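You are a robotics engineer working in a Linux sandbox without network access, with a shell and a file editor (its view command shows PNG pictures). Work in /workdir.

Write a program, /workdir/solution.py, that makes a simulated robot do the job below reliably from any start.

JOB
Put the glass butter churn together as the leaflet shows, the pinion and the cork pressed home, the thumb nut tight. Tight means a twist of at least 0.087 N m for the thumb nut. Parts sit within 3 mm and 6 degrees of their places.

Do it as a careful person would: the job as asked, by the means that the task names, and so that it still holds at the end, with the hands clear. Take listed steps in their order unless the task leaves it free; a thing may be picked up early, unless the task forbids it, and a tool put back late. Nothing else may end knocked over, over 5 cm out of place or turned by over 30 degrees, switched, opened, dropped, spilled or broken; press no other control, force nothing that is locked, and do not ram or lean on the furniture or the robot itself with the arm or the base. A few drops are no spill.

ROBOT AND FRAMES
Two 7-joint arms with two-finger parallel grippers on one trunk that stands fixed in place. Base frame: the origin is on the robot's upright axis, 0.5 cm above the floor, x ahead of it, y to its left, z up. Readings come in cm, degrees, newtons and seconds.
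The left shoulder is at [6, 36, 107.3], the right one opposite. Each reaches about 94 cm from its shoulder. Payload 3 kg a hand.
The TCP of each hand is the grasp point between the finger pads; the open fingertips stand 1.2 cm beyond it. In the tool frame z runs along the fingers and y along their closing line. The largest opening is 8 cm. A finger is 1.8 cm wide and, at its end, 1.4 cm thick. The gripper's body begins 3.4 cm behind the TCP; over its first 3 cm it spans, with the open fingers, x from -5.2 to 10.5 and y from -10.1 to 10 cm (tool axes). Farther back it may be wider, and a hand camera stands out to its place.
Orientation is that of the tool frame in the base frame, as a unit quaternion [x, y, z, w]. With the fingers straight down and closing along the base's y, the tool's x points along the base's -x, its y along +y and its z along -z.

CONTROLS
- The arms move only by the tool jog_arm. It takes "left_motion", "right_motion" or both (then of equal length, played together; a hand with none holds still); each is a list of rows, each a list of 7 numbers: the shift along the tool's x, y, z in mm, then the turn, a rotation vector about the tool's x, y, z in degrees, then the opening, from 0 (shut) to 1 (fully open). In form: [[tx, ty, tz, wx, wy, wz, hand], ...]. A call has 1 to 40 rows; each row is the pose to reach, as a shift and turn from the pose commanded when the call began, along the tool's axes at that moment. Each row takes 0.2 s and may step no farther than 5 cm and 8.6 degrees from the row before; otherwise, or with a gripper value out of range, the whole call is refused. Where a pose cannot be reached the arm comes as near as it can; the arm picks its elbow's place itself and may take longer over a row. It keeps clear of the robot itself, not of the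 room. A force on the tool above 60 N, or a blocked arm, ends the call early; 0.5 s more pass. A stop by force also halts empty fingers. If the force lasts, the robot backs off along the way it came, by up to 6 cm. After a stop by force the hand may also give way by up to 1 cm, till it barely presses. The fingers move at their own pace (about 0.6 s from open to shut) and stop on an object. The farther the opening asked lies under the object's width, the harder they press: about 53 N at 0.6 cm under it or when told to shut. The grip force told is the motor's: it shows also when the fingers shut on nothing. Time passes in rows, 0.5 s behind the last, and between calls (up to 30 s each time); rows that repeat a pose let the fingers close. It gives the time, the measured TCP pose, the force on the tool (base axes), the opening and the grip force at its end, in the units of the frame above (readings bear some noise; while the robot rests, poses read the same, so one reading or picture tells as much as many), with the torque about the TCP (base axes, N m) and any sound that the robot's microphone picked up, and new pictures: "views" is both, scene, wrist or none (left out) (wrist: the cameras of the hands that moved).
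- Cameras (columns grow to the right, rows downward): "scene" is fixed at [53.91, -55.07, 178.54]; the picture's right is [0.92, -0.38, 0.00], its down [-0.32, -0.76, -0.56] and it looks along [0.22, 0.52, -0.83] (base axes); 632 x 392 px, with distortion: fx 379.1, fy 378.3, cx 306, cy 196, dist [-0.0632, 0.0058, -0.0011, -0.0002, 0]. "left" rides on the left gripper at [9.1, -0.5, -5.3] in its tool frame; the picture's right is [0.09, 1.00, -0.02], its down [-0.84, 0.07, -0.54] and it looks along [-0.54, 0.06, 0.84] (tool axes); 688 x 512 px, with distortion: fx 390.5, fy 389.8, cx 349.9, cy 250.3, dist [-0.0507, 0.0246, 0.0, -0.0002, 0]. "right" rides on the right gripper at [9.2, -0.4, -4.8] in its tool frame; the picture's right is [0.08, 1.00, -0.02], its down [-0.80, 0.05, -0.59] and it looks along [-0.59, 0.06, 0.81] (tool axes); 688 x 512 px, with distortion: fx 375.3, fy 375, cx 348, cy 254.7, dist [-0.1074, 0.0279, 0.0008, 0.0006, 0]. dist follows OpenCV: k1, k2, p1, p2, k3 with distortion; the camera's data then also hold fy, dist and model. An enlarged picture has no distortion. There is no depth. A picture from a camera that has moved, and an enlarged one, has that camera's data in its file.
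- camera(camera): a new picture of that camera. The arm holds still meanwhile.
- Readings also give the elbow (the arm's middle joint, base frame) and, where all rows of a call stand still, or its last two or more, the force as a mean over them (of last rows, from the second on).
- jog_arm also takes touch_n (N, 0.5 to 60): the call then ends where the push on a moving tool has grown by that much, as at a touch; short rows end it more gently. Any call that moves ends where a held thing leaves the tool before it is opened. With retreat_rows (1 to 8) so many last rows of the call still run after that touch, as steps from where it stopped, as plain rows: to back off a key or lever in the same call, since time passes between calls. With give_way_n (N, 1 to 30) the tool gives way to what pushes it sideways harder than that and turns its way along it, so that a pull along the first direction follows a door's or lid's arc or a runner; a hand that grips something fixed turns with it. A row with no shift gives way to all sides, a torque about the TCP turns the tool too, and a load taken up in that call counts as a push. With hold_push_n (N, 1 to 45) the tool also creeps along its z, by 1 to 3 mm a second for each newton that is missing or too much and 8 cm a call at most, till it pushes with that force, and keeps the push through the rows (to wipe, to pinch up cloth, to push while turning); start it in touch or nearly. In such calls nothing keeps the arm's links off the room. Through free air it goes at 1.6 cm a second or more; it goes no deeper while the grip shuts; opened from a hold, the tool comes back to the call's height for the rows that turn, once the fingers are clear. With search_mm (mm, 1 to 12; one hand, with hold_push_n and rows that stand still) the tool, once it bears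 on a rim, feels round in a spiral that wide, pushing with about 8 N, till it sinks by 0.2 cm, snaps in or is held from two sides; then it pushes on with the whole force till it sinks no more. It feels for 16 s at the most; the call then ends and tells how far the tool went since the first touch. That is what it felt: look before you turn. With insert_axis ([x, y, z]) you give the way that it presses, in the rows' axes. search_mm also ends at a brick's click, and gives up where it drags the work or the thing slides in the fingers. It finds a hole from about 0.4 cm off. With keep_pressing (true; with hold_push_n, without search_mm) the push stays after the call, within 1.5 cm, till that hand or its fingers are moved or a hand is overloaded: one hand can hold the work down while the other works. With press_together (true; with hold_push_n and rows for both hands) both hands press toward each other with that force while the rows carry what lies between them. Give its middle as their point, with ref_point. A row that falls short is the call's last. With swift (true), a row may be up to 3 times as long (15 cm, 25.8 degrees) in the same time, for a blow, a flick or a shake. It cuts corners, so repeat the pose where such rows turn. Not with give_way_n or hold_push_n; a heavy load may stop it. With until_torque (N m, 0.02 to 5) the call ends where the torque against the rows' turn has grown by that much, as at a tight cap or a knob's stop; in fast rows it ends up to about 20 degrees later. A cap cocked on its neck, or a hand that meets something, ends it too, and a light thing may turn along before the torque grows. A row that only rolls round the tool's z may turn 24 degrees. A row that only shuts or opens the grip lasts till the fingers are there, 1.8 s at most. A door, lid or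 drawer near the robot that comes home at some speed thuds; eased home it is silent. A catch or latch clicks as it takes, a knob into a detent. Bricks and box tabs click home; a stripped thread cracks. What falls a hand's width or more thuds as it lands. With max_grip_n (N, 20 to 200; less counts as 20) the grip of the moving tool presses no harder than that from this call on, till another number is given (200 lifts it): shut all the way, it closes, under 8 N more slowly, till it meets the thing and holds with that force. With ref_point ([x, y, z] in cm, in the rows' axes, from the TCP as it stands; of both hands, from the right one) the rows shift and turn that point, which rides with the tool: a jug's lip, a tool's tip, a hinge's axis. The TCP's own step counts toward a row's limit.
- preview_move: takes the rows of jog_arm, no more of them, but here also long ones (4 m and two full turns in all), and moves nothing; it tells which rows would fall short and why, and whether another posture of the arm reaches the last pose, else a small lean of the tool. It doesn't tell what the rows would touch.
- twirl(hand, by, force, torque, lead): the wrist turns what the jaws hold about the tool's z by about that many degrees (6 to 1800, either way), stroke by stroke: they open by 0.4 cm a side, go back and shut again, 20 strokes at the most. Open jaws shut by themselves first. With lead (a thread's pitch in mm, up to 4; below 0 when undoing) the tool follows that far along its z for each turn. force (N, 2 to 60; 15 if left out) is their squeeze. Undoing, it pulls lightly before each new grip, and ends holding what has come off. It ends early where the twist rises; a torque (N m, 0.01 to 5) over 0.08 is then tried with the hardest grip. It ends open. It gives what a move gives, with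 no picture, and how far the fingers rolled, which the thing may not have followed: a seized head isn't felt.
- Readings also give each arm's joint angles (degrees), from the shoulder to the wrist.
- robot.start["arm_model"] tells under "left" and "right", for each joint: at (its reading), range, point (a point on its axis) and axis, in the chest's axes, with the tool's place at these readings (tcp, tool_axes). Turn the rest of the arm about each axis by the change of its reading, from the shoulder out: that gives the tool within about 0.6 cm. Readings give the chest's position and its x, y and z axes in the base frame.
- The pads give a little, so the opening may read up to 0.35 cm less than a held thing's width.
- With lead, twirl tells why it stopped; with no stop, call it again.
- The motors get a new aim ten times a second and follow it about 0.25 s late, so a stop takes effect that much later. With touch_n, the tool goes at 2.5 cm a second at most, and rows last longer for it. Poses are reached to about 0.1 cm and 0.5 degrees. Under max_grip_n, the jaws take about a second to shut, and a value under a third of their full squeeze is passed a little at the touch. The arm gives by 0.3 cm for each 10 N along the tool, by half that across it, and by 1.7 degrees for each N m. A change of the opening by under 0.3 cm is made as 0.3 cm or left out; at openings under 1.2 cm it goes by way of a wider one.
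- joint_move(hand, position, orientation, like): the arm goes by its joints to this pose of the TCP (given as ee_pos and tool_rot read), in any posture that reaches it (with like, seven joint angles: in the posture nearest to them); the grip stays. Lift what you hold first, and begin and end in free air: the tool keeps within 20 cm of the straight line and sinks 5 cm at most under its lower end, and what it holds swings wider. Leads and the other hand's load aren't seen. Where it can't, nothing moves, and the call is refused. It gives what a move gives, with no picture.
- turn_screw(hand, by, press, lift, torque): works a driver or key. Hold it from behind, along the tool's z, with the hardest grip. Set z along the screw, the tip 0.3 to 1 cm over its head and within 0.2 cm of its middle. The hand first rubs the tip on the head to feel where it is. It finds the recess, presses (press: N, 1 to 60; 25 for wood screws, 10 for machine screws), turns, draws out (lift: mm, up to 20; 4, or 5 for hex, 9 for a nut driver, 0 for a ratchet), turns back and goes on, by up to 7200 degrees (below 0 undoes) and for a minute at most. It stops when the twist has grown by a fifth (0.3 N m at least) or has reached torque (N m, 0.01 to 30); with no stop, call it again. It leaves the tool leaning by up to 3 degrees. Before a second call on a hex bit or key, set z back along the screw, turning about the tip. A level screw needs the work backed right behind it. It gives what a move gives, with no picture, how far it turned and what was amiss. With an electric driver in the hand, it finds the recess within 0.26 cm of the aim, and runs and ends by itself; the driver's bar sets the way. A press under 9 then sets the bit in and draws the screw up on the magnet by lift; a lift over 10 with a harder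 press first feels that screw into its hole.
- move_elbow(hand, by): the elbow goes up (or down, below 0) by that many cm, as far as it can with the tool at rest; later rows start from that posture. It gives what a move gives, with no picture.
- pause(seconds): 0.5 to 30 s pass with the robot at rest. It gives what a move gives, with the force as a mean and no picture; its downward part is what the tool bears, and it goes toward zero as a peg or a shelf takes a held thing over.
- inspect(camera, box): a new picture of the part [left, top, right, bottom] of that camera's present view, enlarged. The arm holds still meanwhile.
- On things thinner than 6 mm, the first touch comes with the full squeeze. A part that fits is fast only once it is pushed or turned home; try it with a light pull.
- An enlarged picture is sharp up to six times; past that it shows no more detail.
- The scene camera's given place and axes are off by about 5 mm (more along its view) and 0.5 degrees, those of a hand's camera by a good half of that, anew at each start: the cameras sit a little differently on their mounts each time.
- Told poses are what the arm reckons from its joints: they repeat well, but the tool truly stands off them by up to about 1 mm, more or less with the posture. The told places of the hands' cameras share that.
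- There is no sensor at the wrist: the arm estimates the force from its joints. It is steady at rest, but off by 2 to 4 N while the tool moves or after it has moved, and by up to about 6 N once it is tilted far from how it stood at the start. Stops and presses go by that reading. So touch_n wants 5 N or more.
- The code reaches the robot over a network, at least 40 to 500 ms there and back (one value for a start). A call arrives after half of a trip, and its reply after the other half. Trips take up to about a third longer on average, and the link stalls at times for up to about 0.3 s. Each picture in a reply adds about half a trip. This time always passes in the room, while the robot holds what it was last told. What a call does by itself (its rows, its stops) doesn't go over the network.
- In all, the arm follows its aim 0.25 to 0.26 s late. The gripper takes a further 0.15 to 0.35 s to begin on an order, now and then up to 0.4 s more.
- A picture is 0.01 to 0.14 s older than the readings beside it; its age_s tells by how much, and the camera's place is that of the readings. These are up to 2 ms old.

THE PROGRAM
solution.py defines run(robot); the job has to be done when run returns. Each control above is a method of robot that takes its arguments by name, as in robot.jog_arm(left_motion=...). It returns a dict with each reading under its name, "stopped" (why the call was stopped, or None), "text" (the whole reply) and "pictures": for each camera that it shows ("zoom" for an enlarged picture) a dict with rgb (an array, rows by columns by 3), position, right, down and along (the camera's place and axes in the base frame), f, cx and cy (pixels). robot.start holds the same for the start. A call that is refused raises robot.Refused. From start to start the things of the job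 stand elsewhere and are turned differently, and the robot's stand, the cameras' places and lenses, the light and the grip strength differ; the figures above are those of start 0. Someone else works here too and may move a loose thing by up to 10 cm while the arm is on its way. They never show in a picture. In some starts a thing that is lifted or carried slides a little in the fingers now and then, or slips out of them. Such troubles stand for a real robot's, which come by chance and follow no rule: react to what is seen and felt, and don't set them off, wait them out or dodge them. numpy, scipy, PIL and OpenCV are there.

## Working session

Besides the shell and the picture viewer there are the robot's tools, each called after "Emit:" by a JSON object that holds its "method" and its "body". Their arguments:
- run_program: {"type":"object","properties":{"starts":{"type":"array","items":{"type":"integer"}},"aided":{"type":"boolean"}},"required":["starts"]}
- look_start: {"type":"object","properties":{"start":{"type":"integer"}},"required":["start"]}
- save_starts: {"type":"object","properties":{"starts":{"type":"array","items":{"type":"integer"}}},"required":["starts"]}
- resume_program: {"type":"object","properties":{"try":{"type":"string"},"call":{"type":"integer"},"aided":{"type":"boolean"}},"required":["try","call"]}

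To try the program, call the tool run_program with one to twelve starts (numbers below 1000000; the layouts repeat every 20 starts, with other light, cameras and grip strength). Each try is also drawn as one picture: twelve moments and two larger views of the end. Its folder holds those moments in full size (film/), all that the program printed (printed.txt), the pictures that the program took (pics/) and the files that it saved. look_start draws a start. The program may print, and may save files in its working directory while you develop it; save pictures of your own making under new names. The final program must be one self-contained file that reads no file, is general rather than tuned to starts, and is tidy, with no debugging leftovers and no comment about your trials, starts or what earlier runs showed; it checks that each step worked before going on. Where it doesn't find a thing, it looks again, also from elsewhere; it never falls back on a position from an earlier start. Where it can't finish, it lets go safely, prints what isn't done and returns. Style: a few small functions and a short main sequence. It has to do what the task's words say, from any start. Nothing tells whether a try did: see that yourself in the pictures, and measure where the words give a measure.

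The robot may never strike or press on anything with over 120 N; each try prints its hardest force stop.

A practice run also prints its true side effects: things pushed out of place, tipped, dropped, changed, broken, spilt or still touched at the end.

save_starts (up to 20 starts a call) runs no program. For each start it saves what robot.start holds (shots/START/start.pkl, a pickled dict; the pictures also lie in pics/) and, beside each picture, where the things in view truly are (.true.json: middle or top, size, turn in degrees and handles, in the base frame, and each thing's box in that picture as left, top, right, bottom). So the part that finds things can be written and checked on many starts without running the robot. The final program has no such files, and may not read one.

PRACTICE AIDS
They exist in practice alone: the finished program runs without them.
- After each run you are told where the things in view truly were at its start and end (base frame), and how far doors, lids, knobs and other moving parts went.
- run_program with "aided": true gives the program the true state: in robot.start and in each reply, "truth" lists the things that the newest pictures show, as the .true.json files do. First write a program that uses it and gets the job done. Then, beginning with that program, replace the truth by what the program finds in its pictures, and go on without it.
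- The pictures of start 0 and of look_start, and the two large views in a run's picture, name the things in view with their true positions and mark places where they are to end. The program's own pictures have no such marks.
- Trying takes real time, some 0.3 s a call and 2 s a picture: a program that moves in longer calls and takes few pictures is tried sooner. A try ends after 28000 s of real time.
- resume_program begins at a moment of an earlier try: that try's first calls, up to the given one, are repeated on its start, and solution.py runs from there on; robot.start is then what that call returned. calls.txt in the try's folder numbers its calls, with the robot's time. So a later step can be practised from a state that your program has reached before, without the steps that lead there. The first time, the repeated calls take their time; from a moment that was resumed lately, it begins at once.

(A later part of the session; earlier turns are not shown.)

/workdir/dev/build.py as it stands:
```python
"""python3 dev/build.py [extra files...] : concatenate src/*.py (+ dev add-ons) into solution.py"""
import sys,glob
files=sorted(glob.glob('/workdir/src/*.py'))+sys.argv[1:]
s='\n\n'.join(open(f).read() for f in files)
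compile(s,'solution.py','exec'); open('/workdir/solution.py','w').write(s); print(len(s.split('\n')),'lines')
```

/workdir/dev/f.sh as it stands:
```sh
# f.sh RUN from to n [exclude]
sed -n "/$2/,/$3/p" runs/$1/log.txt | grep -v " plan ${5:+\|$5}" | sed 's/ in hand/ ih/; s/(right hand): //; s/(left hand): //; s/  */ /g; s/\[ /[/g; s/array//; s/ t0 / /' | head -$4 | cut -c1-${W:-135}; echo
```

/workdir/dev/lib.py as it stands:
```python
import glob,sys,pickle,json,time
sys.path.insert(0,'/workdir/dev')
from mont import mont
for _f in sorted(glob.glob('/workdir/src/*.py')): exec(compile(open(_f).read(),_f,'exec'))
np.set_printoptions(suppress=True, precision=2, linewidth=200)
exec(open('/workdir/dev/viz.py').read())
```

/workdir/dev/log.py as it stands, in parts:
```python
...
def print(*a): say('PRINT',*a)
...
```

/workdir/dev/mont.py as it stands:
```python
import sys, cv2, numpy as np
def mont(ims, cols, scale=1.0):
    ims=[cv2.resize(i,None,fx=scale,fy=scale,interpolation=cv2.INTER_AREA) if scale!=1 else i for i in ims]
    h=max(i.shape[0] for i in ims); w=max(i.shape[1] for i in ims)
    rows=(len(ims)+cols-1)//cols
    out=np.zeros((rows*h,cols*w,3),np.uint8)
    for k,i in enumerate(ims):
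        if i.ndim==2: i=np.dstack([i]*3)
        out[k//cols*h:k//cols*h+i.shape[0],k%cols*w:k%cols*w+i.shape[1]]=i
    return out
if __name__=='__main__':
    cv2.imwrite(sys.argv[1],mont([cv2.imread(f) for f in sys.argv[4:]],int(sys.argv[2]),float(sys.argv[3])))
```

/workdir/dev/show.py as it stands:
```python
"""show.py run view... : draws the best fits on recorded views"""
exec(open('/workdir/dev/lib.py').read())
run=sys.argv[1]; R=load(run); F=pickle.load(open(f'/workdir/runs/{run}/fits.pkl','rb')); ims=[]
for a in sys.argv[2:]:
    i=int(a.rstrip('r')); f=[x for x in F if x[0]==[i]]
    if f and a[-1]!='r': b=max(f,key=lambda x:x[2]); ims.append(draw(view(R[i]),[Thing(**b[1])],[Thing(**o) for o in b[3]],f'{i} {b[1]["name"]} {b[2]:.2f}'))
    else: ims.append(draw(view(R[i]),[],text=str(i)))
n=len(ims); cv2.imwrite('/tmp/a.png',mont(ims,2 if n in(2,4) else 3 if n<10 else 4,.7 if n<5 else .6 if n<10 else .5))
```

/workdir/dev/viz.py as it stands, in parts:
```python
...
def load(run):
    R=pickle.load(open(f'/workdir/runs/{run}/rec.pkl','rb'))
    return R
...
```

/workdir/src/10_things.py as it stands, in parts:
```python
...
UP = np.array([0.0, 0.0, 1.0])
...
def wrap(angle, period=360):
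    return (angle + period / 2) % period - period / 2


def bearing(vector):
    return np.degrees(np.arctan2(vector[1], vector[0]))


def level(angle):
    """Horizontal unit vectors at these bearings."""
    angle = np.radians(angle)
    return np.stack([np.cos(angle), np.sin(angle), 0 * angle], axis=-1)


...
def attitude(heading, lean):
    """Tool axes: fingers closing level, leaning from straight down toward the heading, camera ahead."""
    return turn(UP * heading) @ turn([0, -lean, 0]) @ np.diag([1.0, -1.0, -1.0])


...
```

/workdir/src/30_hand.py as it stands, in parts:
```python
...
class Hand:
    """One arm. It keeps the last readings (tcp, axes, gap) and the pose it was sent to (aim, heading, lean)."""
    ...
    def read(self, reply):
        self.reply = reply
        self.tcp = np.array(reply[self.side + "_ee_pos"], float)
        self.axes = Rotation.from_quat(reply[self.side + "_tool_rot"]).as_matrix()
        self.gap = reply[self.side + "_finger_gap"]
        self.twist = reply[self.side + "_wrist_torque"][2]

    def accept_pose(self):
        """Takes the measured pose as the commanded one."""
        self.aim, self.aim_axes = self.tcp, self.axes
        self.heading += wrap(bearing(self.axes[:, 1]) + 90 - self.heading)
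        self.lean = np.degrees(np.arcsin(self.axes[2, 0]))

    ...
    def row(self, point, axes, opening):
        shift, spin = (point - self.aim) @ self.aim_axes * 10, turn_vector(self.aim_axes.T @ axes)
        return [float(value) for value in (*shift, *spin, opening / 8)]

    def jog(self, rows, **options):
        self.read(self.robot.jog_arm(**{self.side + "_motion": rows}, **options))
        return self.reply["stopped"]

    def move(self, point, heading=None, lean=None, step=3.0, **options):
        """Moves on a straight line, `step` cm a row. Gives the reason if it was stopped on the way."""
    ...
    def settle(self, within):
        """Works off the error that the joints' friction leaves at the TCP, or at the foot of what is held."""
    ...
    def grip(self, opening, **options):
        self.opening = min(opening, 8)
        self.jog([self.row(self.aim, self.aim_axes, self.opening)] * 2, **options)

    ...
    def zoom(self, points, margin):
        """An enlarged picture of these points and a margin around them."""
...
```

View /workdir/runs/021_start47/film.png

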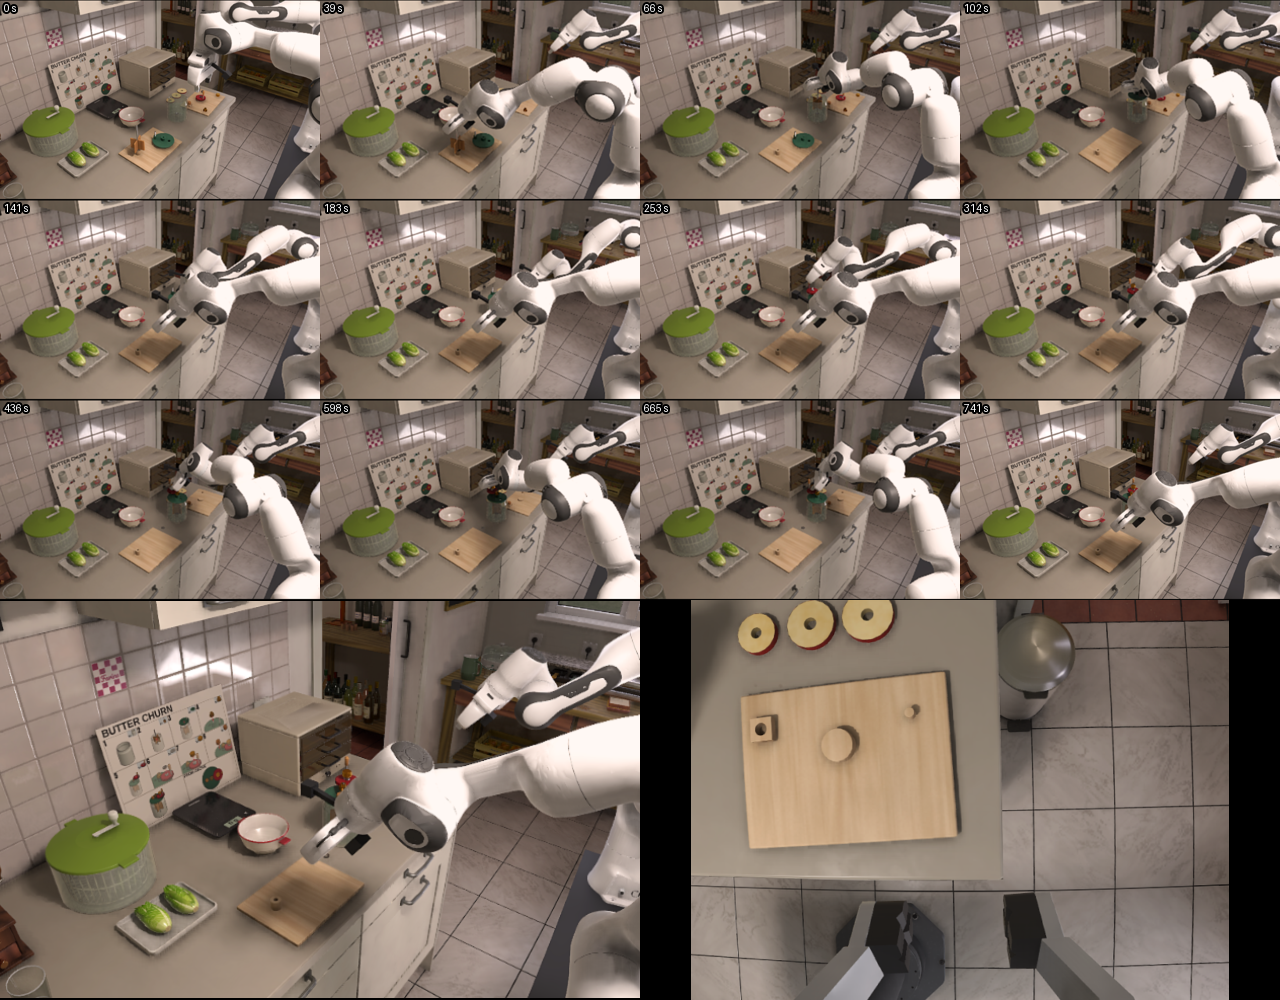

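```bash
cd /workdir && python3 dev/show.py 021_start47 63 64 66 69 74 77 78 80 81
```

```text
(no output)
```

View /tmp/a.png

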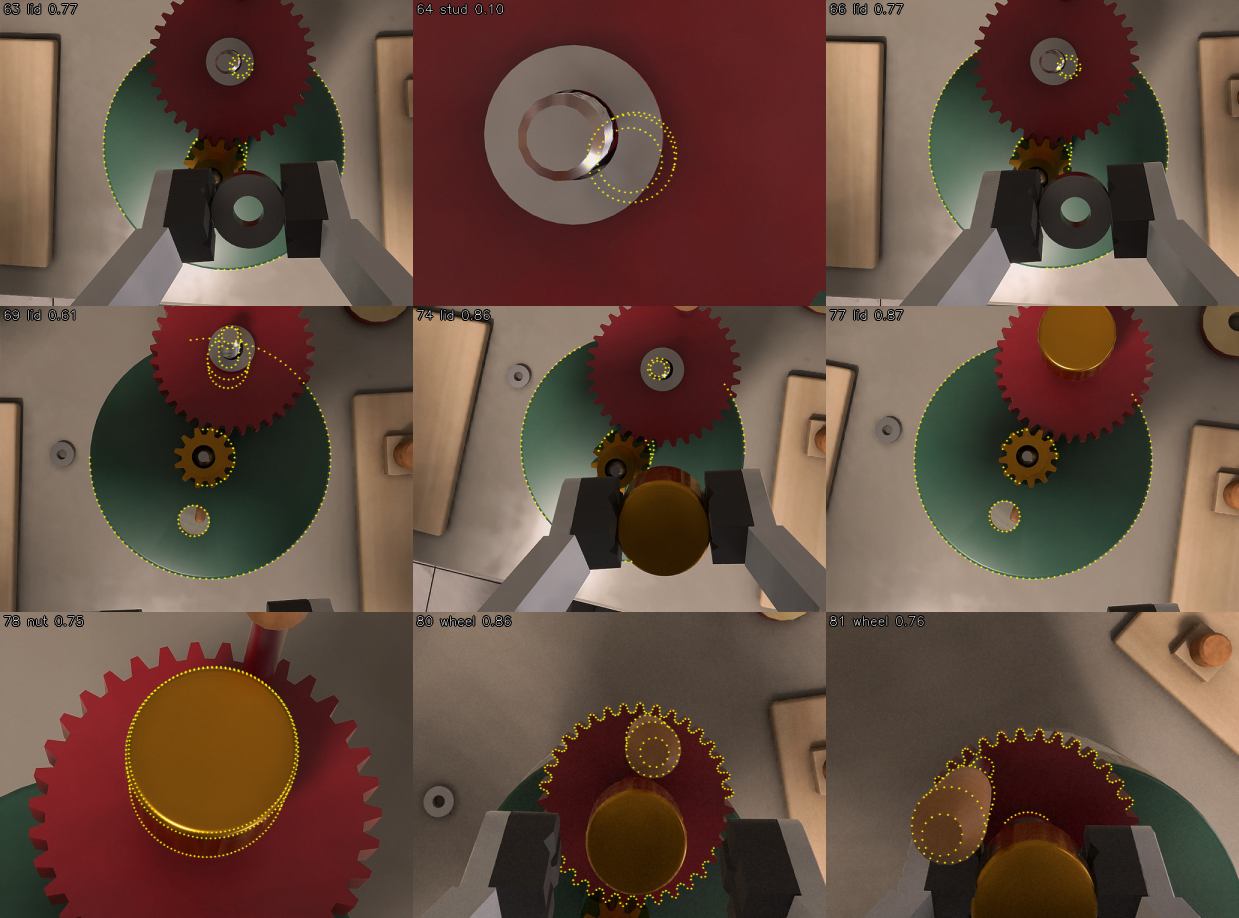

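```bash
cd /workdir && W=190 bash dev/f.sh 021_start45 "install  washer" "END" 30; tail -12 runs/021_start45/calls.txt | cut -c1-400; echo; W=190 bash dev/f.sh 021_start46 "install  wheel" "scan" 30
```

```text
 208 #186 > install washer
 208 #186 > pick washer 20.91 35
 216 #190 glance washer[73.57 -29. 98.66] y-0 t0.0 ERR[-0.03 -0. 0.36] y-3 v56 (washer q0.88)
 217 #192 glance washer[73.68 -28.95 98.64] y0 t0.0 ERR[0.08 0.05 0.34] y-3 v57 (washer q0.98)
 217 #192 examine washer[73.68 -28.96 98.64] y0 t0.1 ERR[0.08 0.04 0.34] y-3 
 220 #194 settle 0.07 0
 223 #197 check_hold washer[73.68 -28.97 101.15] y-0 t0.5 ERR[0.18 0.03 0.35] y-3 q0.92 v[58] gap 2.13 ih [-0.45 -0.01 0.72]
 223 #197 > thread_on washer -1.60
 229 #201 glance lid[69.9 9.73 109.82] y-9 t0.2 ERR[0.1 -0.07 0.42] y1 v59 (lid q0.82)
 229 #202 find_entry [74.54 8.99 115.84] ('q0.61 v[60]', ([74.52, 8.97, 115.64]))
 231 #205 check_hold washer[70.92 3.72 118.33] y-19 t0.4 ERR[0.12 0.02 0.33] y-2 q0.99 v[61] gap 2.13 ih [-0.5 -0.04 0.74]
 233 #208 CRASH Refused('row 1 steps farther than a row can; nothing moved') ['run', 'run', 'perform', 'perform', 'install', 'thread_on', '_s', 'settle', '_j', 'jog', 'f', 'call', '_answer']
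 233 #208 END cpu 14 pics 62

196 223.2 s jog_arm
197 223.3 s inspect
198 225.2 s jog_arm
199 228.4 s jog_arm
200 229.2 s jog_arm
201 229.2 s inspect
202 229.6 s inspect
203 230.4 s jog_arm
204 231.2 s jog_arm
205 231.3 s inspect
206 232.2 s jog_arm
207 233.0 s jog_arm

 143 #125 > install wheel
 143 #125 > turn_round wheel -21.25
 143 #125 > pick wheel -132.38 0
 152 #129 glance wheel[73.56 -14.57 89.22] y165 t1.0 ERR[0.16 0.13 0.12] y0 v45 (wheel q0.84)
 153 #131 glance wheel[73.53 -14.61 89.24] y165 t0.8 ERR[0.13 0.09 0.14] y0 v46 (wheel q0.77)
 153 #131 examine wheel[73.58 -14.56 89.18] y165 t1.0 ERR[0.18 0.14 0.08] y0 
 157 #134 settle 0.07 1
 160 #137 check_hold wheel[73.54 -14.59 91.69] y155 t0.6 ERR[0.14 0.11 0.09] y-10 q0.75 v[47] gap 1.1 ih [-1.07 -2.16 4.44]
 169 #141 lower -0.23 
 172 #143 > pick wheel 12.64 41
 177 #148 glance wheel[73.36 -14.62 89.26] y-20 t0.5 ERR[-0.14 0.08 0.16] y0 v48 (wheel q0.88)
 178 #150 glance wheel[73.37 -14.6 89.26] y-20 t1.4 ERR[-0.13 0.1 0.16] y0 v49 (wheel q0.87)
 178 #150 examine wheel[73.35 -14.61 89.23] y-20 t1.6 ERR[-0.15 0.09 0.13] y0 
 183 #154 settle 0.07 2
 186 #157 PRINT the wheel does not sit well in the fingers
 186 #157 > recover 
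 186 #157 > install wheel
 186 #157 > thread_on wheel 34.89
 192 #161 glance lid[74.08 11.61 98.41] y-6 t0.3 ERR[-0.12 0.11 0.11] y-1 v51 (lid q0.80)
 192 #162 find_entry [78.07 11.22 103.52] ('q0.70 v[52]', ([78.2 , 11.15, 103.48]))
 193 #164 PRINT the wheel does not sit well in the fingers
 193 #164 > recover 
 193 #164 > install wheel
 193 #164 > thread_on wheel 34.89
 195 #166 glance v54 (lid q0.27) true [71.7, 11.3, 100.8] t0
 195 #166 > scan lid
 227 #197 > install wheel
 227 #197 > thread_on wheel 34.89
 234 #200 glance v76 (lid q0.27) true [71.7, 11.3, 100.8] t0
 234 #200 > scan lid
```

```bash
cd /workdir && python3 dev/show.py 021_start46 47 49 50 53 && cp /tmp/a.png /tmp/b.png; python3 - <<'E'
exec(open('/workdir/dev/lib.py').read())
R=load('021_start45')
for i in (59,60,61): print(R[i]['p'], Rotation.from_matrix(R[i]['R']).as_quat(), bearing(R[i]['R'][:,1])+90, np.degrees(np.arcsin(R[i]['R'][2,0])))
st=[eval(l) for l in open('/workdir/runs/021_start45/states.txt')]
s=st[-1][2][2]; print(s['counter'],s['ceiling'],[(h[2]['tcp'],h[2]['shoulder']) for h in s['hands'].values()])
E
ls shots | head -30; python3 -c "
import pickle
s=pickle.load(open('/workdir/shots/0/start.pkl','rb')); print(s['arm_model']['right'])"
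```

```text
[ 70.88   3.71 119.01] [ 0.95  0.01  0.3  -0.  ] 1.74190292302535 35.01929527862849
[ 70.88   3.71 119.01] [ 0.95  0.01  0.3  -0.  ] 1.74190292302535 35.01929527862849
[ 70.91   3.69 119.22] [ 0.95  0.01  0.3  -0.  ] 1.74190292302535 35.01929527862849
96.3743273436767 121.3743273436767 [(('@', 'arr', [58.01, 35.95, 121.36]), ('@', 'arr', [6.01, 35.99, 107.31])), (('@', 'arr', [65.41, 7.7, 122.48]), ('@', 'arr', [6.01, -36.01, 107.31]))]
0
1
10
11
12
13
14
15
16
17
18
19
2
3
4
5
6
7
8
9
{'at': [3.0, -15.33, 4.04, 121.03, 1.11, 74.28, 6.56], 'range': [[-164.0, 164.0], [-99.0, 99.0], [-164.0, 164.0], [6.0, 174.0], [-164.0, 164.0], [-33.0, 179.0], [-209.0, 119.0]], 'point': [[6.0, -36.0, 0.0], [6.0, -36.0, 0.0], [-2.34, -36.44, 30.48], [5.55, -35.44, 32.65], [44.47, -30.78, 30.18], [44.47, -30.78, 30.18], [53.21, -29.76, 19.48]], 'axis': [[0.0, 0.0, 1.0], [-0.0524, 0.9986, 0.0], [-0.264, -0.0139, 0.9644], [-0.1202, 0.9926, -0.0186], [0.9562, 0.1107, -0.2711], [-0.115, 0.9934, 0.0], [-0.0002, 0.0, -1.0]], 'slides': [False, False, False, False, False, False, False], 'tcp': [53.21, -29.76, 9.48], 'tool_axes': [[-1.0, -0.0007, 0.0002], [-0.0007, 1.0, 0.0], [-0.0002, 0.0, -1.0]]}
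```

View /tmp/b.png

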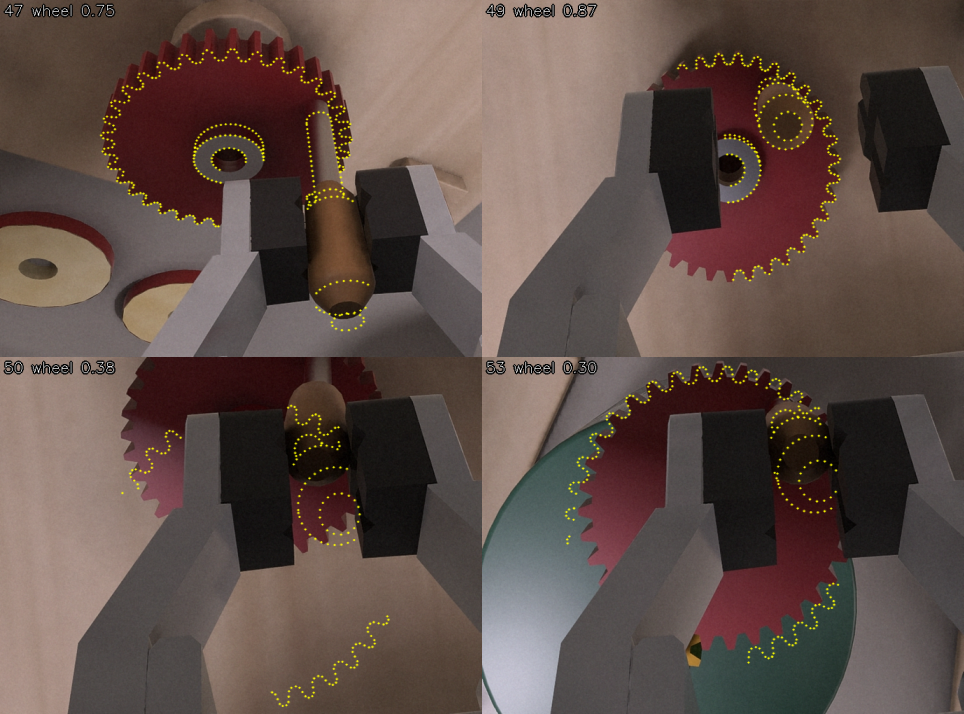

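```bash
cd /workdir
cat > /tmp/x.py <<'E'
def run(robot):
    h=Hand(robot,'right'); print(robot.start['text'][:900])
    rows=[h.row(h.aim+np.array([3.6,5.3,0])*k/3,attitude(h.heading-1.1*k,35),0) for k in (1,2,3)]
    print(robot.preview_move(right_motion=rows)['text'][:900])
    print(robot.jog_arm(right_motion=rows)['text'][:700])
E
python3 dev/build.py /tmp/x.py
```

```text
1064 lines
```

Emit:
{"method": "resume_program", "body": {"try": "021_start45", "call": 203}}

```text
start 45: the program ran to its end; ended at 231 s after 3 calls; force stops 0; side effects: churn washer is still touched; picture: runs/022_start45/film.png
truly, at the start (base frame, cm): butter churn jar middle [70.0, 9.9, 103.2], turned -34.0 degrees; churn paddle middle [69.8, 50.1, 106.1], turned -3.0 degrees; churn lid middle [65.9, 32.8, 100.3], turned -1.0 degrees; crank wheel middle [69.5, -19.2, 101.8], turned 153.0 degrees; steel washer middle [73.6, -29.0, 98.5], turned 3.0 degrees; cork bung middle [72.4, -7.9, 98.6], turned -25.0 degrees; brass pinion middle [60.7, -9.3, 98.2], turned -42.0 degrees; thumb nut middle [64.7, -28.3, 98.1], turned 134.0 degrees; churn gear board middle [67.4, -19.3, 97.2], turned -87.0 degrees; apple ring middle [84.4, -4.2, 96.5], turned 26.0 degrees; apple ring middle [88.8, -11.9, 96.5], turned 3.0 degrees; apple ring middle [89.7, -19.8, 96.5], turned 3.0 degrees
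truly, at the end (base frame, cm): butter churn jar middle [70.0, 9.9, 103.2], turned -34.0 degrees; churn paddle middle [70.0, 9.9, 106.1], turned -37.0 degrees; churn lid middle [69.8, 9.8, 112.5], turned -10.0 degrees; crank wheel middle [74.6, 9.0, 116.3], turned -9.0 degrees; steel washer middle [70.8, 3.7, 118.2], turned -17.0 degrees; cork bung middle [72.4, -7.9, 98.6], turned -25.0 degrees; brass pinion middle [69.9, 9.9, 113.8], turned -32.0 degrees; thumb nut middle [64.7, -28.3, 98.1], turned 134.0 degrees; churn lid board middle [67.5, 40.0, 98.0], turned -93.0 degrees; apple ring middle [84.4, -4.2, 96.5], turned 26.0 degrees; churn gear board middle [67.4, -19.3, 97.2], turned -87.0 degrees; apple ring middle [88.8, -11.9, 96.5], turned 3.0 degrees; apple ring middle [89.7, -19.8, 96.5], turned 3.0 degrees; fruit dryer heat dial middle [99.8, -11.8, 99.4], turned to 0.0 degrees (shut 0.0, open 210.0); breakfast bowl middle [89.2, 31.3, 99.7], turned 3.0 degrees; larder cupboard drawer middle [86.8, -3.1, 82.1], slid to 0.0 (shut 0.0, open 63.9)
truly, parts that move: linen unit top drawer slides from 0 (shut) to 639 (open) mm: 0 at the start, 0 to 0 on the way, 0 at the end; kitchen scale tare button slides from 0 (shut) to 2 (open) mm: -0 at the start, -0 to -0 on the way, -0 at the end; salad spinner crank turns from 0 (shut) to 360 (open) degrees: -0 at the start, -0 to -0 on the way, -0 at the end; larder cupboard drawer slides from 0 (shut) to 639 (open) mm: 0 at the start, 0 to 0 on the way, 0 at the end; fruit dryer heat dial turns from 0 (shut) to 210 (open) degrees: 0 at the start, 0 to 0 on the way, 0 at the end; fruit dryer top tray slides from 0 (shut) to 193 (open) mm: 0 at the start, 0 to 0 on the way, 0 at the end
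time: 230.4
left_ee_pos: [58.06, 36.02, 121.4]
left_tool_rot: [0.953, -0.002, 0.301, 0.001]
left_wrist_force: [1.6, -0.9, -2.0]
left_wrist_torque: [0.09, 0.07, -0.03]
left_finger_gap: 3.69
left_grip_force: 0.1
left_joint angles: [48.0, -34.1, -41.8, 133.8, -38.2, 41.5, -153.6]
left_elbow: [1.59, 49.08, 136.9]
right_ee_pos: [70.89, 3.71, 119.22]
right_tool_rot: [0.954, 0.015, 0.301, -0.003]
right_wrist_force: [1.5, 0.9, 1.0]
right_wrist_torque: [0.01, 0.15, -0.08]
right_finger_gap: 2.13
right_grip_force: 25.2
right_joint angles: [163.7, -55.8, -90.0, 78.4, -87.4, 80.2, -116.8]
right_elbow: [33.39, -35.41, 125.11]
right hand out of reach, approached as far as the arm can: row 1 (row 1: joint 1 at its end (1 is at the shoulder); short by 2.1 cm and 0.0 degrees)
right joints allow a turn about the tool's z of: [230.0, -90.0]
chest position: [0.01, -0.01, 107.31]
chest axes: [[1.0, 0.0, 0.0],
right hand would fall short: row 1, 2, 3 (row 1: joint 1 at its end (1 is at the shoulder); short by 2.1 cm and 1.0 degrees; another posture of the arm reaches the last pose)
time: 231.4
left_ee_pos: [58.06, 36.02, 121.4]
left_tool_rot: [0.953, -0.002, 0.301, 0.001]
left_wrist_force: [1.6, -1.1, -2.0]
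left_wrist_torque: [0.1, 0.07, -0.02]
left_finger_gap: 3.69
left_grip_force: 0.1
left_joint angles: [48.0, -34.1, -41.8, 133.8, -38.2, 41.5, -153.6]
left_elbow: [1.59, 49.08, 136.9]
right_ee_pos: [70.89, 3.71, 119.21]
right_tool_rot: [0.954, 0.015, 0.301, -0.003]
right_wrist_force: [1.4, 0.7, 1.0]
right_wrist_torque: [0.01, 0.12, -0.06]
right_finger_gap: 2.13
right_grip_force: 24.9
right_joint angles: [163.7, -55.8, -90.0, 78.4, -87.4, 80.2, -116.8]
right_elbow: [33.39, -35.41, 125.11]
right hand out of reach, approached as far as the arm can: row 1 (row 1: joint 1
```

```bash
cd /workdir && cat > /tmp/x.py <<'E'
def run(robot):
    h=Hand(robot,'right')
    def J(t): print(t,np.round(h.tcp),round(h.heading),round(h.lean),np.round(h.reply['right_joint angles']),round(h.reply['time']))
    def go(*a): h.move(np.array(a[:3],float),a[3],a[4]); J('go')
    go(58,-36,122,0,35)
    j=np.array(h.reply['right_joint angles'])
    like=j.copy(); like[0]=wrap(j[0]+180); like[1]=-j[1]; like[2]=wrap(j[2]+180)
    try:
        h.read(robot.joint_move(hand='right',position=list(map(float,h.tcp)),orientation=h.reply['right_tool_rot'],like=list(map(float,like)))); J('flip'); print(h.reply['text'].split('right_elbow')[1][:300])
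    except robot.Refused as e: print('refused',e)
    h.accept_pose()
    for a in ((75,9,119,0,35),(62,-10,110,20,35),(62,-36,110,0,35),(75,12,120,20,35),(62,-20,112,-130,0),(62,-20,112,20,0),(62,-20,112,20,35),(75,12,120,20,35),(58,-36,122,0,35),(75,12,120,0,35)): go(*a)
E
python3 dev/build.py /tmp/x.py
```

```text
1071 lines
```

Emit:
{"method": "resume_program", "body": {"try": "021_start45", "call": 203}}

```text
start 45: the program ran to its end; ended at 282 s after 14 calls; force stops 0; side effects: churn washer on the floor; the hand isn't clear of churn wheel; picture: runs/023_start45/film.png
truly, at the start (base frame, cm): butter churn jar middle [70.0, 9.9, 103.2], turned -34.0 degrees; churn paddle middle [69.8, 50.1, 106.1], turned -3.0 degrees; churn lid middle [65.9, 32.8, 100.3], turned -1.0 degrees; crank wheel middle [69.5, -19.2, 101.8], turned 153.0 degrees; steel washer middle [73.6, -29.0, 98.5], turned 3.0 degrees; cork bung middle [72.4, -7.9, 98.6], turned -25.0 degrees; brass pinion middle [60.7, -9.3, 98.2], turned -42.0 degrees; thumb nut middle [64.7, -28.3, 98.1], turned 134.0 degrees; churn gear board middle [67.4, -19.3, 97.2], turned -87.0 degrees; apple ring middle [84.4, -4.2, 96.5], turned 26.0 degrees; apple ring middle [88.8, -11.9, 96.5], turned 3.0 degrees; apple ring middle [89.7, -19.8, 96.5], turned 3.0 degrees
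truly, at the end (base frame, cm): butter churn jar middle [70.0, 9.9, 103.2], turned -34.0 degrees; churn paddle middle [70.0, 9.9, 106.1], turned -37.0 degrees; churn lid middle [69.8, 9.8, 112.5], turned -10.0 degrees; crank wheel middle [74.6, 9.0, 116.3], turned -8.0 degrees; cork bung middle [72.4, -7.9, 98.6], turned -25.0 degrees; brass pinion middle [69.9, 9.9, 113.8], turned -32.0 degrees; churn lid board middle [67.5, 40.0, 98.0], turned -93.0 degrees; apple ring middle [84.4, -4.2, 96.5], turned 26.0 degrees; breakfast bowl middle [89.2, 31.3, 99.7], turned 3.0 degrees; apple ring middle [88.8, -11.9, 96.5], turned 3.0 degrees; kitchen scale tare button middle [105.0, 24.1, 98.1], slid to -0.0 (shut 0.0, open 0.2); churn gear board middle [67.4, -19.3, 97.2], turned -87.0 degrees; fruit dryer heat dial middle [99.8, -11.8, 99.4], turned to 0.0 degrees (shut 0.0, open 210.0); apple ring middle [89.7, -19.8, 96.5], turned 3.0 degrees; fruit dryer top tray middle [109.8, -11.3, 113.9], slid to 0.0 (shut 0.0, open 19.3); fruit dryer middle tray middle [109.8, -11.3, 108.7], slid to 0.0 (shut 0.0, open 19.3)
truly, parts that move: fruit dryer heat dial turns from 0 (shut) to 210 (open) degrees: 0 at the start, 0 to 0 on the way, 0 at the end; fruit dryer top tray slides from 0 (shut) to 193 (open) mm: 0 at the start, 0 to 0 on the way, 0 at the end; kitchen scale tare button slides from 0 (shut) to 2 (open) mm: -0 at the start, -0 to -0 on the way, -0 at the end; fruit dryer middle tray slides from 0 (shut) to 193 (open) mm: 0 at the start, 0 to 0 on the way, 0 at the end
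go [ 68.  -6. 120.] 89 35 [ 159.  -99.  -44.   83.  -87.  103. -208.] 235
flip [ 68.  -6. 120.] 89 35 [ -23.   96.  132.   82.  -84.  101. -209.] 244
: [37.79, -43.01, 109.29]
chest position: [0.01, -0.01, 107.31]
chest axes: [[1.0, 0.0, 0.0], [0.0, 1.0, 0.0], [0.0, 0.0, 1.0]]
go [ 75.   9. 119.] 0 35 [   4.   67.   94.   53. -103.   87. -123.] 248
go [ 62. -10. 110.] 20 35 [ -53.   80.  108.  123. -100.   77. -126.] 250
go [ 62. -36. 110.] 0 35 [ -87.   80.  110.  133.  -96.   74. -129.] 253
go [ 75.  12. 120.] 20 35 [   4.   66.   91.   50.  -93.   77. -143.] 258
go [ 62. -20. 112.] -130 0 [-51.  69. 108. 101. -65. 102.   6.] 264
go [ 62. -20. 112.] 20 0 [ -46.   81.  115.  100.  -76.  113. -141.] 269
go [ 62. -20. 112.] 20 35 [ -67.   83.  112.  128.  -96.   77. -135.] 271
go [ 75.  12. 120.] 20 35 [   5.   69.   95.   50.  -97.   79. -143.] 274
go [ 58. -36. 122.] 0 35 [ -84.   83.  128.  129.  -86.   90. -132.] 278
go [ 75.  12. 120.] 0 35 [  18.   66.   86.   34. -101.   86. -129.] 282
```

```bash
cd /workdir; for r in runs/019* runs/021*; do echo -n "${r#runs/0*_start} "; grep take_measure $r/log.txt | tail -1 | sed 's/.*take_measure//' | tr -s ' ' | tr '\n' ' '; grep ' examine ' $r/log.txt | sed -E 's/.*examine ([a-z]{3})[a-z]*\[.*ERR\[ *[^ ]+ +[^ ]+ +([^] ]+).*/\1\2/' | tr '\n' ' '; echo; done; grep calibrate runs/021_start45/log.txt
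```

```text
40  82.98 [90.46 90.46 88.52] true 83.2 [90.52 90.52 88.15] lid-0.24 pad-0.24 pad-0.29 lid-0.09  131 #121   TROUBLE in examine the lid was not where it had been  138 #127   TROUBLE in examine the lid was not where it had been lid-0.18 pin0.06 whe-0.01 whe-0.08 was-0. nut0.01 cor0.02 
41  96.51 [101.55 101.55 105.25] true 96.5 [102.59 102.59 106.38] lid0.06 pad0.06 pad-0.04 lid0.07  123 #116    TROUBLE in examine the lid was not where it had been lid0.12 lid0.12 pin0. whe0.02 whe0.04 was0.01 nut-0.11 cor0.  950 #859   TROUBLE in examine could not find the cork  984 #893   TROUBLE in examine the cork was not where it had been  999 #916   TROUBLE in examine the cork was not where it had been 
42  95.79 [113.35 113.35 111.59] true 95.8 [113.79 113.79 112.46] lid0.01 pad0.01 pad0.01 lid0.04 pin0.04 whe-0.11 whe-0.12 was-0.09 nut-0.04 cor0.01 
43  83.25 [86.65 86.65 99.14] true 83.3 [87.07 87.07 98.78] lid-0.06 pad-0.06 pad-0.16 lid0.01 lid-0. lid-0.09  208 #173   TROUBLE in examine the pinion was not where it had been pin-0.08 whe-0.03 whe0.04 was0.04 nut0.07 cor-0.04 1254 #1108   TROUBLE in examine the cork was not where it had been cor-0.37 
44  84.50 [91.13 91.13 99.42] true 84.5 [91.38 91.38 98.78] lid-0.01 pad-0.01 pad0.03 lid0.03 lid0.06 pin-0. whe0.02 whe0.01 was0.01 
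45  96.37 [109.39 109.39 103.87] true 96.1 [111.21 111.21 107.9 ] lid0.22 pad0.21 pad0.07 lid0.25 pin0.12 whe0.23 whe0.27 was0.34 
46  87.39 [92.31 92.31 88.6 ] true 87.3 [93.1 93.1 89.67] lid0.08 pad0.08 pad0.11 lid0.08 pin0.03 whe0.08 whe0.13 
47  86.76 [ 93.53 93.53 100.13] true 86.8 [93.97 93.97 99.54] lid-0.03 pad-0.04 pad-0.08 lid-0.03 pin-0.03 whe-0.01 whe0.03 was0.05 nut-0.04 cor-0.02 
48  91.57 [108.98 108.98 96.18] true 91.6 [109.48 109.48 95.74] lid-0.06 pad-0.06 pad-0.07 lid-0.06 lid-0.08 pin-0.14 whe-0.05 whe-0.03 was-0.03 
49  83.85 [86.6 86.6 98.61] true 83.9 [87.07 87.07 98.78] lid-0.05 pad-0.06 pad-0.08 lid-0.04 lid-0.01 pin0.04 whe0.05 whe0.02 was0.03 
50  85.15 [ 94.25 94.25 100.46] true 85.1 [ 94.83 94.83 101.82] lid0.06 pad0.05 pad0.18 lid0.06 pin0.06 whe0.07 whe0.13 was0.31 nut0.18 
51  96.36 [100.64 100.64 107.78] true 96.5 [100.86 100.86 107.14] lid-0.16 pad-0.16 pad-0.21 
   1 #6 calibrate True (array([ 0.26,  0.03, -0.18]), 'q0.97 v[2, 3]')
   9 #11 calibrate True (array([ 0.24, -0.15, -0.28]), 'q0.91 v[5, 6]')
```

```bash
cd /workdir && for r in runs/019* runs/020* runs/021*; do echo "${r#runs/} $(grep -c 'heard: snap' $r/log.txt) $(grep -o 'heard: [a-z, ]*' $r/log.txt | sort | uniq -c | tr -s ' \n' ' ')"; done; W=190 bash dev/f.sh 021_start47 "thread_on  cork" "END" 30;  W=190 bash dev/f.sh 021_start47 "thread_on  pinion" "check_seat" 30; grep -n -i "cork" shots/0/pics/*scene.true.json | head -3; python3 -c "
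import json
for t in json.load(open([f for f in __import__('glob').glob('/workdir/shots/0/pics/*scene*.true.json')][0])):
    if 'cork' in str(t): print(t)"
```

```text
019_start40 1  1 heard: snap 
019_start41 1  1 heard: snap 1 heard: thud 1 heard: thud, thud, thud 
019_start42 1  1 heard: snap 
019_start43 1  1 heard: snap 1 heard: thud 
020_start41 0 
021_start44 1  1 heard: snap 
021_start45 1  1 heard: snap 
021_start46 1  1 heard: snap 
021_start47 1  1 heard: snap 1 heard: thud 
021_start48 1  1 heard: snap 
021_start49 1  1 heard: snap 
021_start50 1  1 heard: snap 
021_start51 0  1 heard: thud 


1:{"time_s": 0.0, "things": [{"name": "butter churn jar", "centre": [74.2, -1.8, 89.0], "size": [10.5, 10.5, 11.6], "yaw": -174.0, "tilt": 0, "foot_top_z": [83.2, 94.8], "box": [277, 184, 316, 235]}, {"name": "churn paddle", "centre": [72.4, 32.0, 91.3], "size": [6.5, 6.5, 14.4], "yaw": 119.0, "tilt": 0, "foot_top_z": [84.1, 98.5], "box": [245, 108, 262, 142]}, {"name": "churn lid", "centre": [69.7, 22.2, 86.6], "size": [10.3, 10.3, 5.1], "yaw": 137.0, "tilt": 0, "foot_top_z": [84.1, 89.2], "box": [239, 150, 272, 176]}, {"name": "crank wheel", "centre": [72.2, -27.2, 87.8], "size": [5.7, 5.5, 5.7], "yaw": 147.0, "tilt": 0, "foot_top_z": [85.0, 90.7], "box": [316, 286, 340, 310]}, {"name": "steel washer", "centre": [74.5, -35.5, 85.1], "size": [1.9, 1.9, 0.3], "yaw": -3.0, "tilt": 0, "foot_top_z": [85.0, 85.2], "box": [347, 321, 355, 329]}, {"name": "cork bung", "centre": [75.5, -18.4, 85.2], "size": [2.0, 2.0, 2.0], "yaw": -125.0, "tilt": 0, "foot_top_z": [84.3, 86.2], "box": [321, 260, 329, 269]}, {"name": "brass pinion", "centre": [65.4, -16.7, 84.9], "size": [1.8, 1.8, 1.6], "yaw": 60.0, "tilt": 0, "foot_top_z": [84.1, 85.7], "box": [283, 269, 292, 278]}, {"name":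 "thumb nut", "centre": [64.6, -35.7, 84.8], "size": [2.3, 2.3, 1.5], "yaw": 95.0, "tilt": 0, "foot_top_z": [84.1, 85.6], "box": [308, 337, 318, 348]}, {"name": "churn lid board", "centre": [69.3, 26.1, 84.7], "size": [24.3, 18.0, 3.0], "yaw": -86.0, "tilt": 0, "foot_top_z": [83.2, 86.2], "box": [214, 124, 292, 192]}, {"name": "churn gear board", "centre": [70.5, -27.1, 84.1], "size": [24.3, 18.0, 1.8], "yaw": -93.0, "tilt": 0, "foot_top_z": [83.2, 85.0], "box": [274, 252, 373, 362]}]}
```

```bash
cd /workdir && W=190 bash dev/f.sh 021_start47 "thread_on *cork" "END" 30;  W=190 bash dev/f.sh 021_start47 "thread_on *pinion" "check_seat" 30; python3 dev/show.py 021_start47 158r 160r 161r 163r
```

```text
 707 #559 > thread_on cork -43.07
 713 #563 glance lid[74.99 3.46 99. ] y-72 t0.1 ERR[2.69 2.36 -0. ] y-61 v160 (lid q0.85)
 713 #563 find_entry [74.11 6.12 100.5 ] ('q0.85 v[160]', ([69.53, 1.64, 100.49]))
 715 #566 check_hold cork[74.1 6.11 104.74] y-62 t0.4 ERR[1.7 19.21 16.74] y-98 q0.69 v[161] gap 1.9 ih [-1.32 0.01 1.9 ]
 723 #574 settle 0.03 6
 725 #575 jog {'touch_n'} row 5 touch [74.12 6.13 102.78] fz 1.2 tw 0.27 gap 1.9
 726 #576 jog {'touch_n'} row 4 touch [74.1 6.13 102.78] fz 0.8 tw 0.26 gap 1.9
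 726 #576 lower 0.57 
 730 #577 jog {'hold_push_n'} None [74.07 6.2 102.61] fz 44.8 tw 0.32 gap 1.9
 731 #578 jog {'hold_push_n'} None [74.06 6.2 102.61] fz 4.1 tw 0.29 gap 1.9
 731 #578 PRESSED [-0.03 0.05 0.4 ]
 734 #580 > check_seat cork
 736 #583 glance lid[74.89 3.34 98.98] y-64 t0.1 ERR[2.59 2.24 -0.02] y-53 v162 (lid q0.87)
 736 #584 glance cork[73.99 5.99 100.29] y-64 t0.6 ERR[1.59 19.09 12.29] y-100 v163 (cork q0.81)
 736 #584 SEAT cork (([0.32, 0.12, 0.4 ]), np.float64(0.6))
 741 #586 END cpu 30 pics 164

 129 #115 > thread_on pinion 29.17
 134 #119 glance lid[72.25 1.01 99.02] y-12 t0.1 ERR[-0.05 0.01 0.02] y-1 v45 (lid q0.94)
 134 #119 find_entry [72.26 1.02 104.28] ('q0.94 v[45]', ([72.3 , 1. , 104.23]))
 136 #121 check_hold pinion[72.19 1.01 104.74] y34 t0.5 ERR[-0.01 0.01 0.04] y-89 q0.90 v[46] gap 1.75 ih [-1.01 0. 1.45]
 138 #123 settle 0.03 0
 141 #124 jog {'touch_n'} None heard: snap [72.25 1.01 103.9 ] fz 5.2 tw -0.13 gap 1.75
 141 #124 lower -0.14 
 144 #125 jog {'hold_push_n'} None [72.28 1.13 103.87] fz 45.8 tw -0.08 gap 1.75
 146 #126 jog {'hold_push_n'} None [72.22 1.06 103.9 ] fz 5.3 tw -0.14 gap 1.75
 146 #126 PRESSED [-0.01 0.05 -0.14]
 149 #128 > check_seat pinion
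```

View /tmp/a.png

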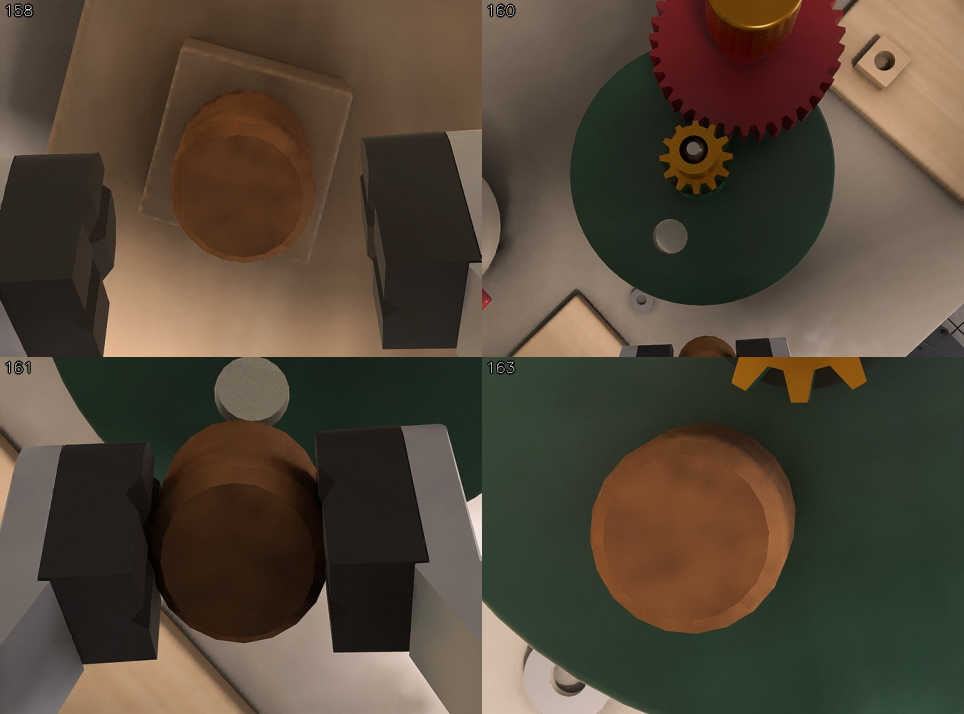

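```bash
cd /workdir && cat > /tmp/x.py <<'E'
def run(robot):
    h=Hand(robot,'right'); h.heading=wrap(h.heading); h.opening=0
    def J(t): print(t,np.round(h.tcp,2),h.reply['right_wrist_force'],h.gap,[l[:200] for l in h.reply['text'].split('\n') if l.startswith('heard') or 'sank' in l or 'felt' in l],str(h.reply['stopped'])[:200])
    down=[float(v) for v in -UP@h.aim_axes]
    J('start')
    for f in (5,15,30,45):
        h.jog([[0,0,0,0,0,0,0]]*8,hold_push_n=f,insert_axis=down); J(f)
    h.jog([[0,0,0,0,0,0,0]]*5,hold_push_n=3,insert_axis=down); J('ease')
    h.jog([[0,0,0,0,0,0,0]]*10,hold_push_n=45,insert_axis=down,search_mm=2); J('search')
    h.jog([[0,0,0,0,0,0,0]]*5,hold_push_n=3,insert_axis=down); J('ease')
    h.accept_pose()
    for k in range(4): h.move(h.aim+UP*.25); J('up')
    h.move(h.aim+UP*1); J('up')
E
python3 dev/build.py /tmp/x.py
```

```text
1072 lines
```

Emit:
{"method": "resume_program", "body": {"try": "021_start47", "call": 574}}

```text
start 47: the program ran to its end; ended at 758 s after 13 calls; force stops 0; side effects: churn bung is still touched; picture: runs/024_start47/film.png
truly, at the start (base frame, cm): butter churn jar middle [72.3, 1.1, 93.3], turned 23.0 degrees; churn paddle middle [71.8, 36.4, 96.0], turned -74.0 degrees; churn lid middle [66.7, 23.2, 90.7], turned 20.0 degrees; crank wheel middle [69.5, -22.4, 92.0], turned 150.0 degrees; steel washer middle [72.5, -30.9, 88.9], turned 0.0 degrees; cork bung middle [72.4, -13.1, 89.1], turned 36.0 degrees; brass pinion middle [61.8, -13.0, 88.7], turned 116.0 degrees; thumb nut middle [62.5, -32.5, 88.6], turned -176.0 degrees; churn gear board middle [67.7, -22.5, 87.8], turned -90.0 degrees; churn lid board middle [69.4, 29.5, 88.5], turned -94.0 degrees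; apple ring middle [85.2, -26.4, 87.1], turned -3.0 degrees; apple ring middle [85.1, -19.2, 87.1], turned -3.0 degrees; apple ring middle [85.0, -12.0, 87.1], turned -3.0 degrees
truly, at the end (base frame, cm): butter churn jar middle [74.9, 4.1, 93.3], turned -4.0 degrees; churn paddle middle [75.1, 3.7, 97.5], turned -128.0 degrees; churn lid middle [75.3, 3.3, 103.4], turned -71.0 degrees; crank wheel middle [76.9, -1.0, 106.3], turned -54.0 degrees; cork bung middle [74.3, 6.2, 103.3], turned -25.0 degrees; brass pinion middle [75.3, 3.3, 104.6], turned 98.0 degrees; thumb nut middle [76.7, -0.8, 105.6], turned 173.0 degrees; breakfast bowl middle [89.5, 19.3, 90.2], turned -3.0 degrees; apple ring middle [85.0, -12.0, 87.1], turned -3.0 degrees; churn lid board middle [69.4, 29.5, 88.5], turned -94.0 degrees; apple ring middle [85.1, -19.2, 87.1], turned -3.0 degrees; kitchen scale tare button middle [102.8, 11.5, 88.6], slid to -0.0 (shut 0.0, open 0.2); churn gear board middle [67.7, -22.5, 87.8], turned -90.0 degrees; larder cupboard drawer middle [84.1, -11.1, 74.2], slid to 0.0 (shut 0.0, open 57.3); fruit dryer heat dial middle [95.2, -20.2, 89.8], turned to 0.0 degrees (shut 0.0, open 210.0); apple ring middle [85.2, -26.4, 87.1], turned -3.0 degrees
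truly, parts that move: linen unit top drawer slides from 0 (shut) to 573 (open) mm: 0 at the start, 0 to 0 on the way, 0 at the end; kitchen scale tare button slides from 0 (shut) to 2 (open) mm: -0 at the start, -0 to -0 on the way, -0 at the end; salad spinner crank turns from 0 (shut) to 360 (open) degrees: -0 at the start, -0 to -0 on the way, -0 at the end; fruit dryer top tray slides from 0 (shut) to 169 (open) mm: 0 at the start, 0 to 0 on the way, 0 at the end; fruit dryer heat dial turns from 0 (shut) to 210 (open) degrees: 0 at the start, 0 to 0 on the way, 0 at the end; larder cupboard drawer slides from 0 (shut) to 573 (open) mm: 0 at the start, 0 to 0 on the way, 0 at the end; fruit dryer middle tray slides from 0 (shut) to 169 (open) mm: 0 at the start, 0 to 0 on the way, 0 at the end; fruit dryer bottom tray slides from 0 (shut) to 169 (open) mm: 0 at the start, 0 to 0 on the way, 0 at the end
start [ 74.15   6.14 103.17] [-0.6, 1.2, 0.0] 1.9 [] None
5 [ 74.11   6.13 102.87] [0.3, 1.8, 5.2] 1.9 [] None
15 [ 74.08   6.16 102.71] [-0.7, -0.3, 15.0] 1.9 [] None
30 [ 74.08   6.19 102.65] [-1.8, -2.3, 29.0] 1.9 [] None
45 [ 74.07   6.22 102.63] [-4.1, -3.3, 45.2] 1.9 [] None
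ease [ 74.07   6.18 102.63] [1.2, 1.7, 4.4] 1.9 [] None
search [ 74.21   6.36 102.55] [-1.4, -2.6, 7.8] 1.93 [] None
ease [ 74.22   6.26 102.55] [-2.3, -1.1, 3.9] 1.93 [] None
up [ 74.24   6.25 102.57] [-1.6, -1.7, -2.5] 1.93 [] None
up [ 74.29   6.24 102.85] [-0.9, -1.8, -4.0] 1.93 [] None
up [ 74.29   6.19 103.08] [-0.9, -1.1, -4.2] 1.93 [] None
up [ 74.27   6.23 103.3 ] [-1.2, -2.3, -5.4] 1.93 [] None
up [ 74.24   6.21 104.48] [0.2, -2.8, -4.9] 1.93 [] None
```

```bash
cd /workdir && cat > /tmp/x.py <<'E'
def run(robot):
    h=Hand(robot,'right'); h.heading=wrap(h.heading); h.opening=0
    def J(t): print(t,np.round(h.tcp,2),h.reply['right_wrist_force'],h.reply['right_wrist_torque'],h.gap,[l[:200] for l in h.reply['text'].split('\n') if l.startswith('heard') or 'sank' in l or 'felt' in l],str(h.reply['stopped'])[:200])
    down=[float(v) for v in -UP@h.aim_axes]
    for f in (15,3):
        h.jog([[0,0,0,0,0,0,0]]*8,hold_push_n=f,insert_axis=down); J(f)
    h.accept_pose(); h.grip(3.2); h.move(h.aim-level(h.heading)*.5); h.settle(.05); h.grip(0); J('regrip')
    for f in (15,30,45,3):
        h.jog([[0,0,0,0,0,0,0]]*8,hold_push_n=f,insert_axis=down); J(f)
    h.accept_pose(); h.grip(5); p=h.aim.copy(); h.move(p+UP*7); h.move(p+UP*7-level(0)*8,0,60); h.move(p+UP*1-level(0)*9,0,75)
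    cv2.imwrite('side.png',h.zoom((p-UP*1.5)[None],2.5).rgb[...,::-1])
E
python3 dev/build.py /tmp/x.py
```

```text
1070 lines
```

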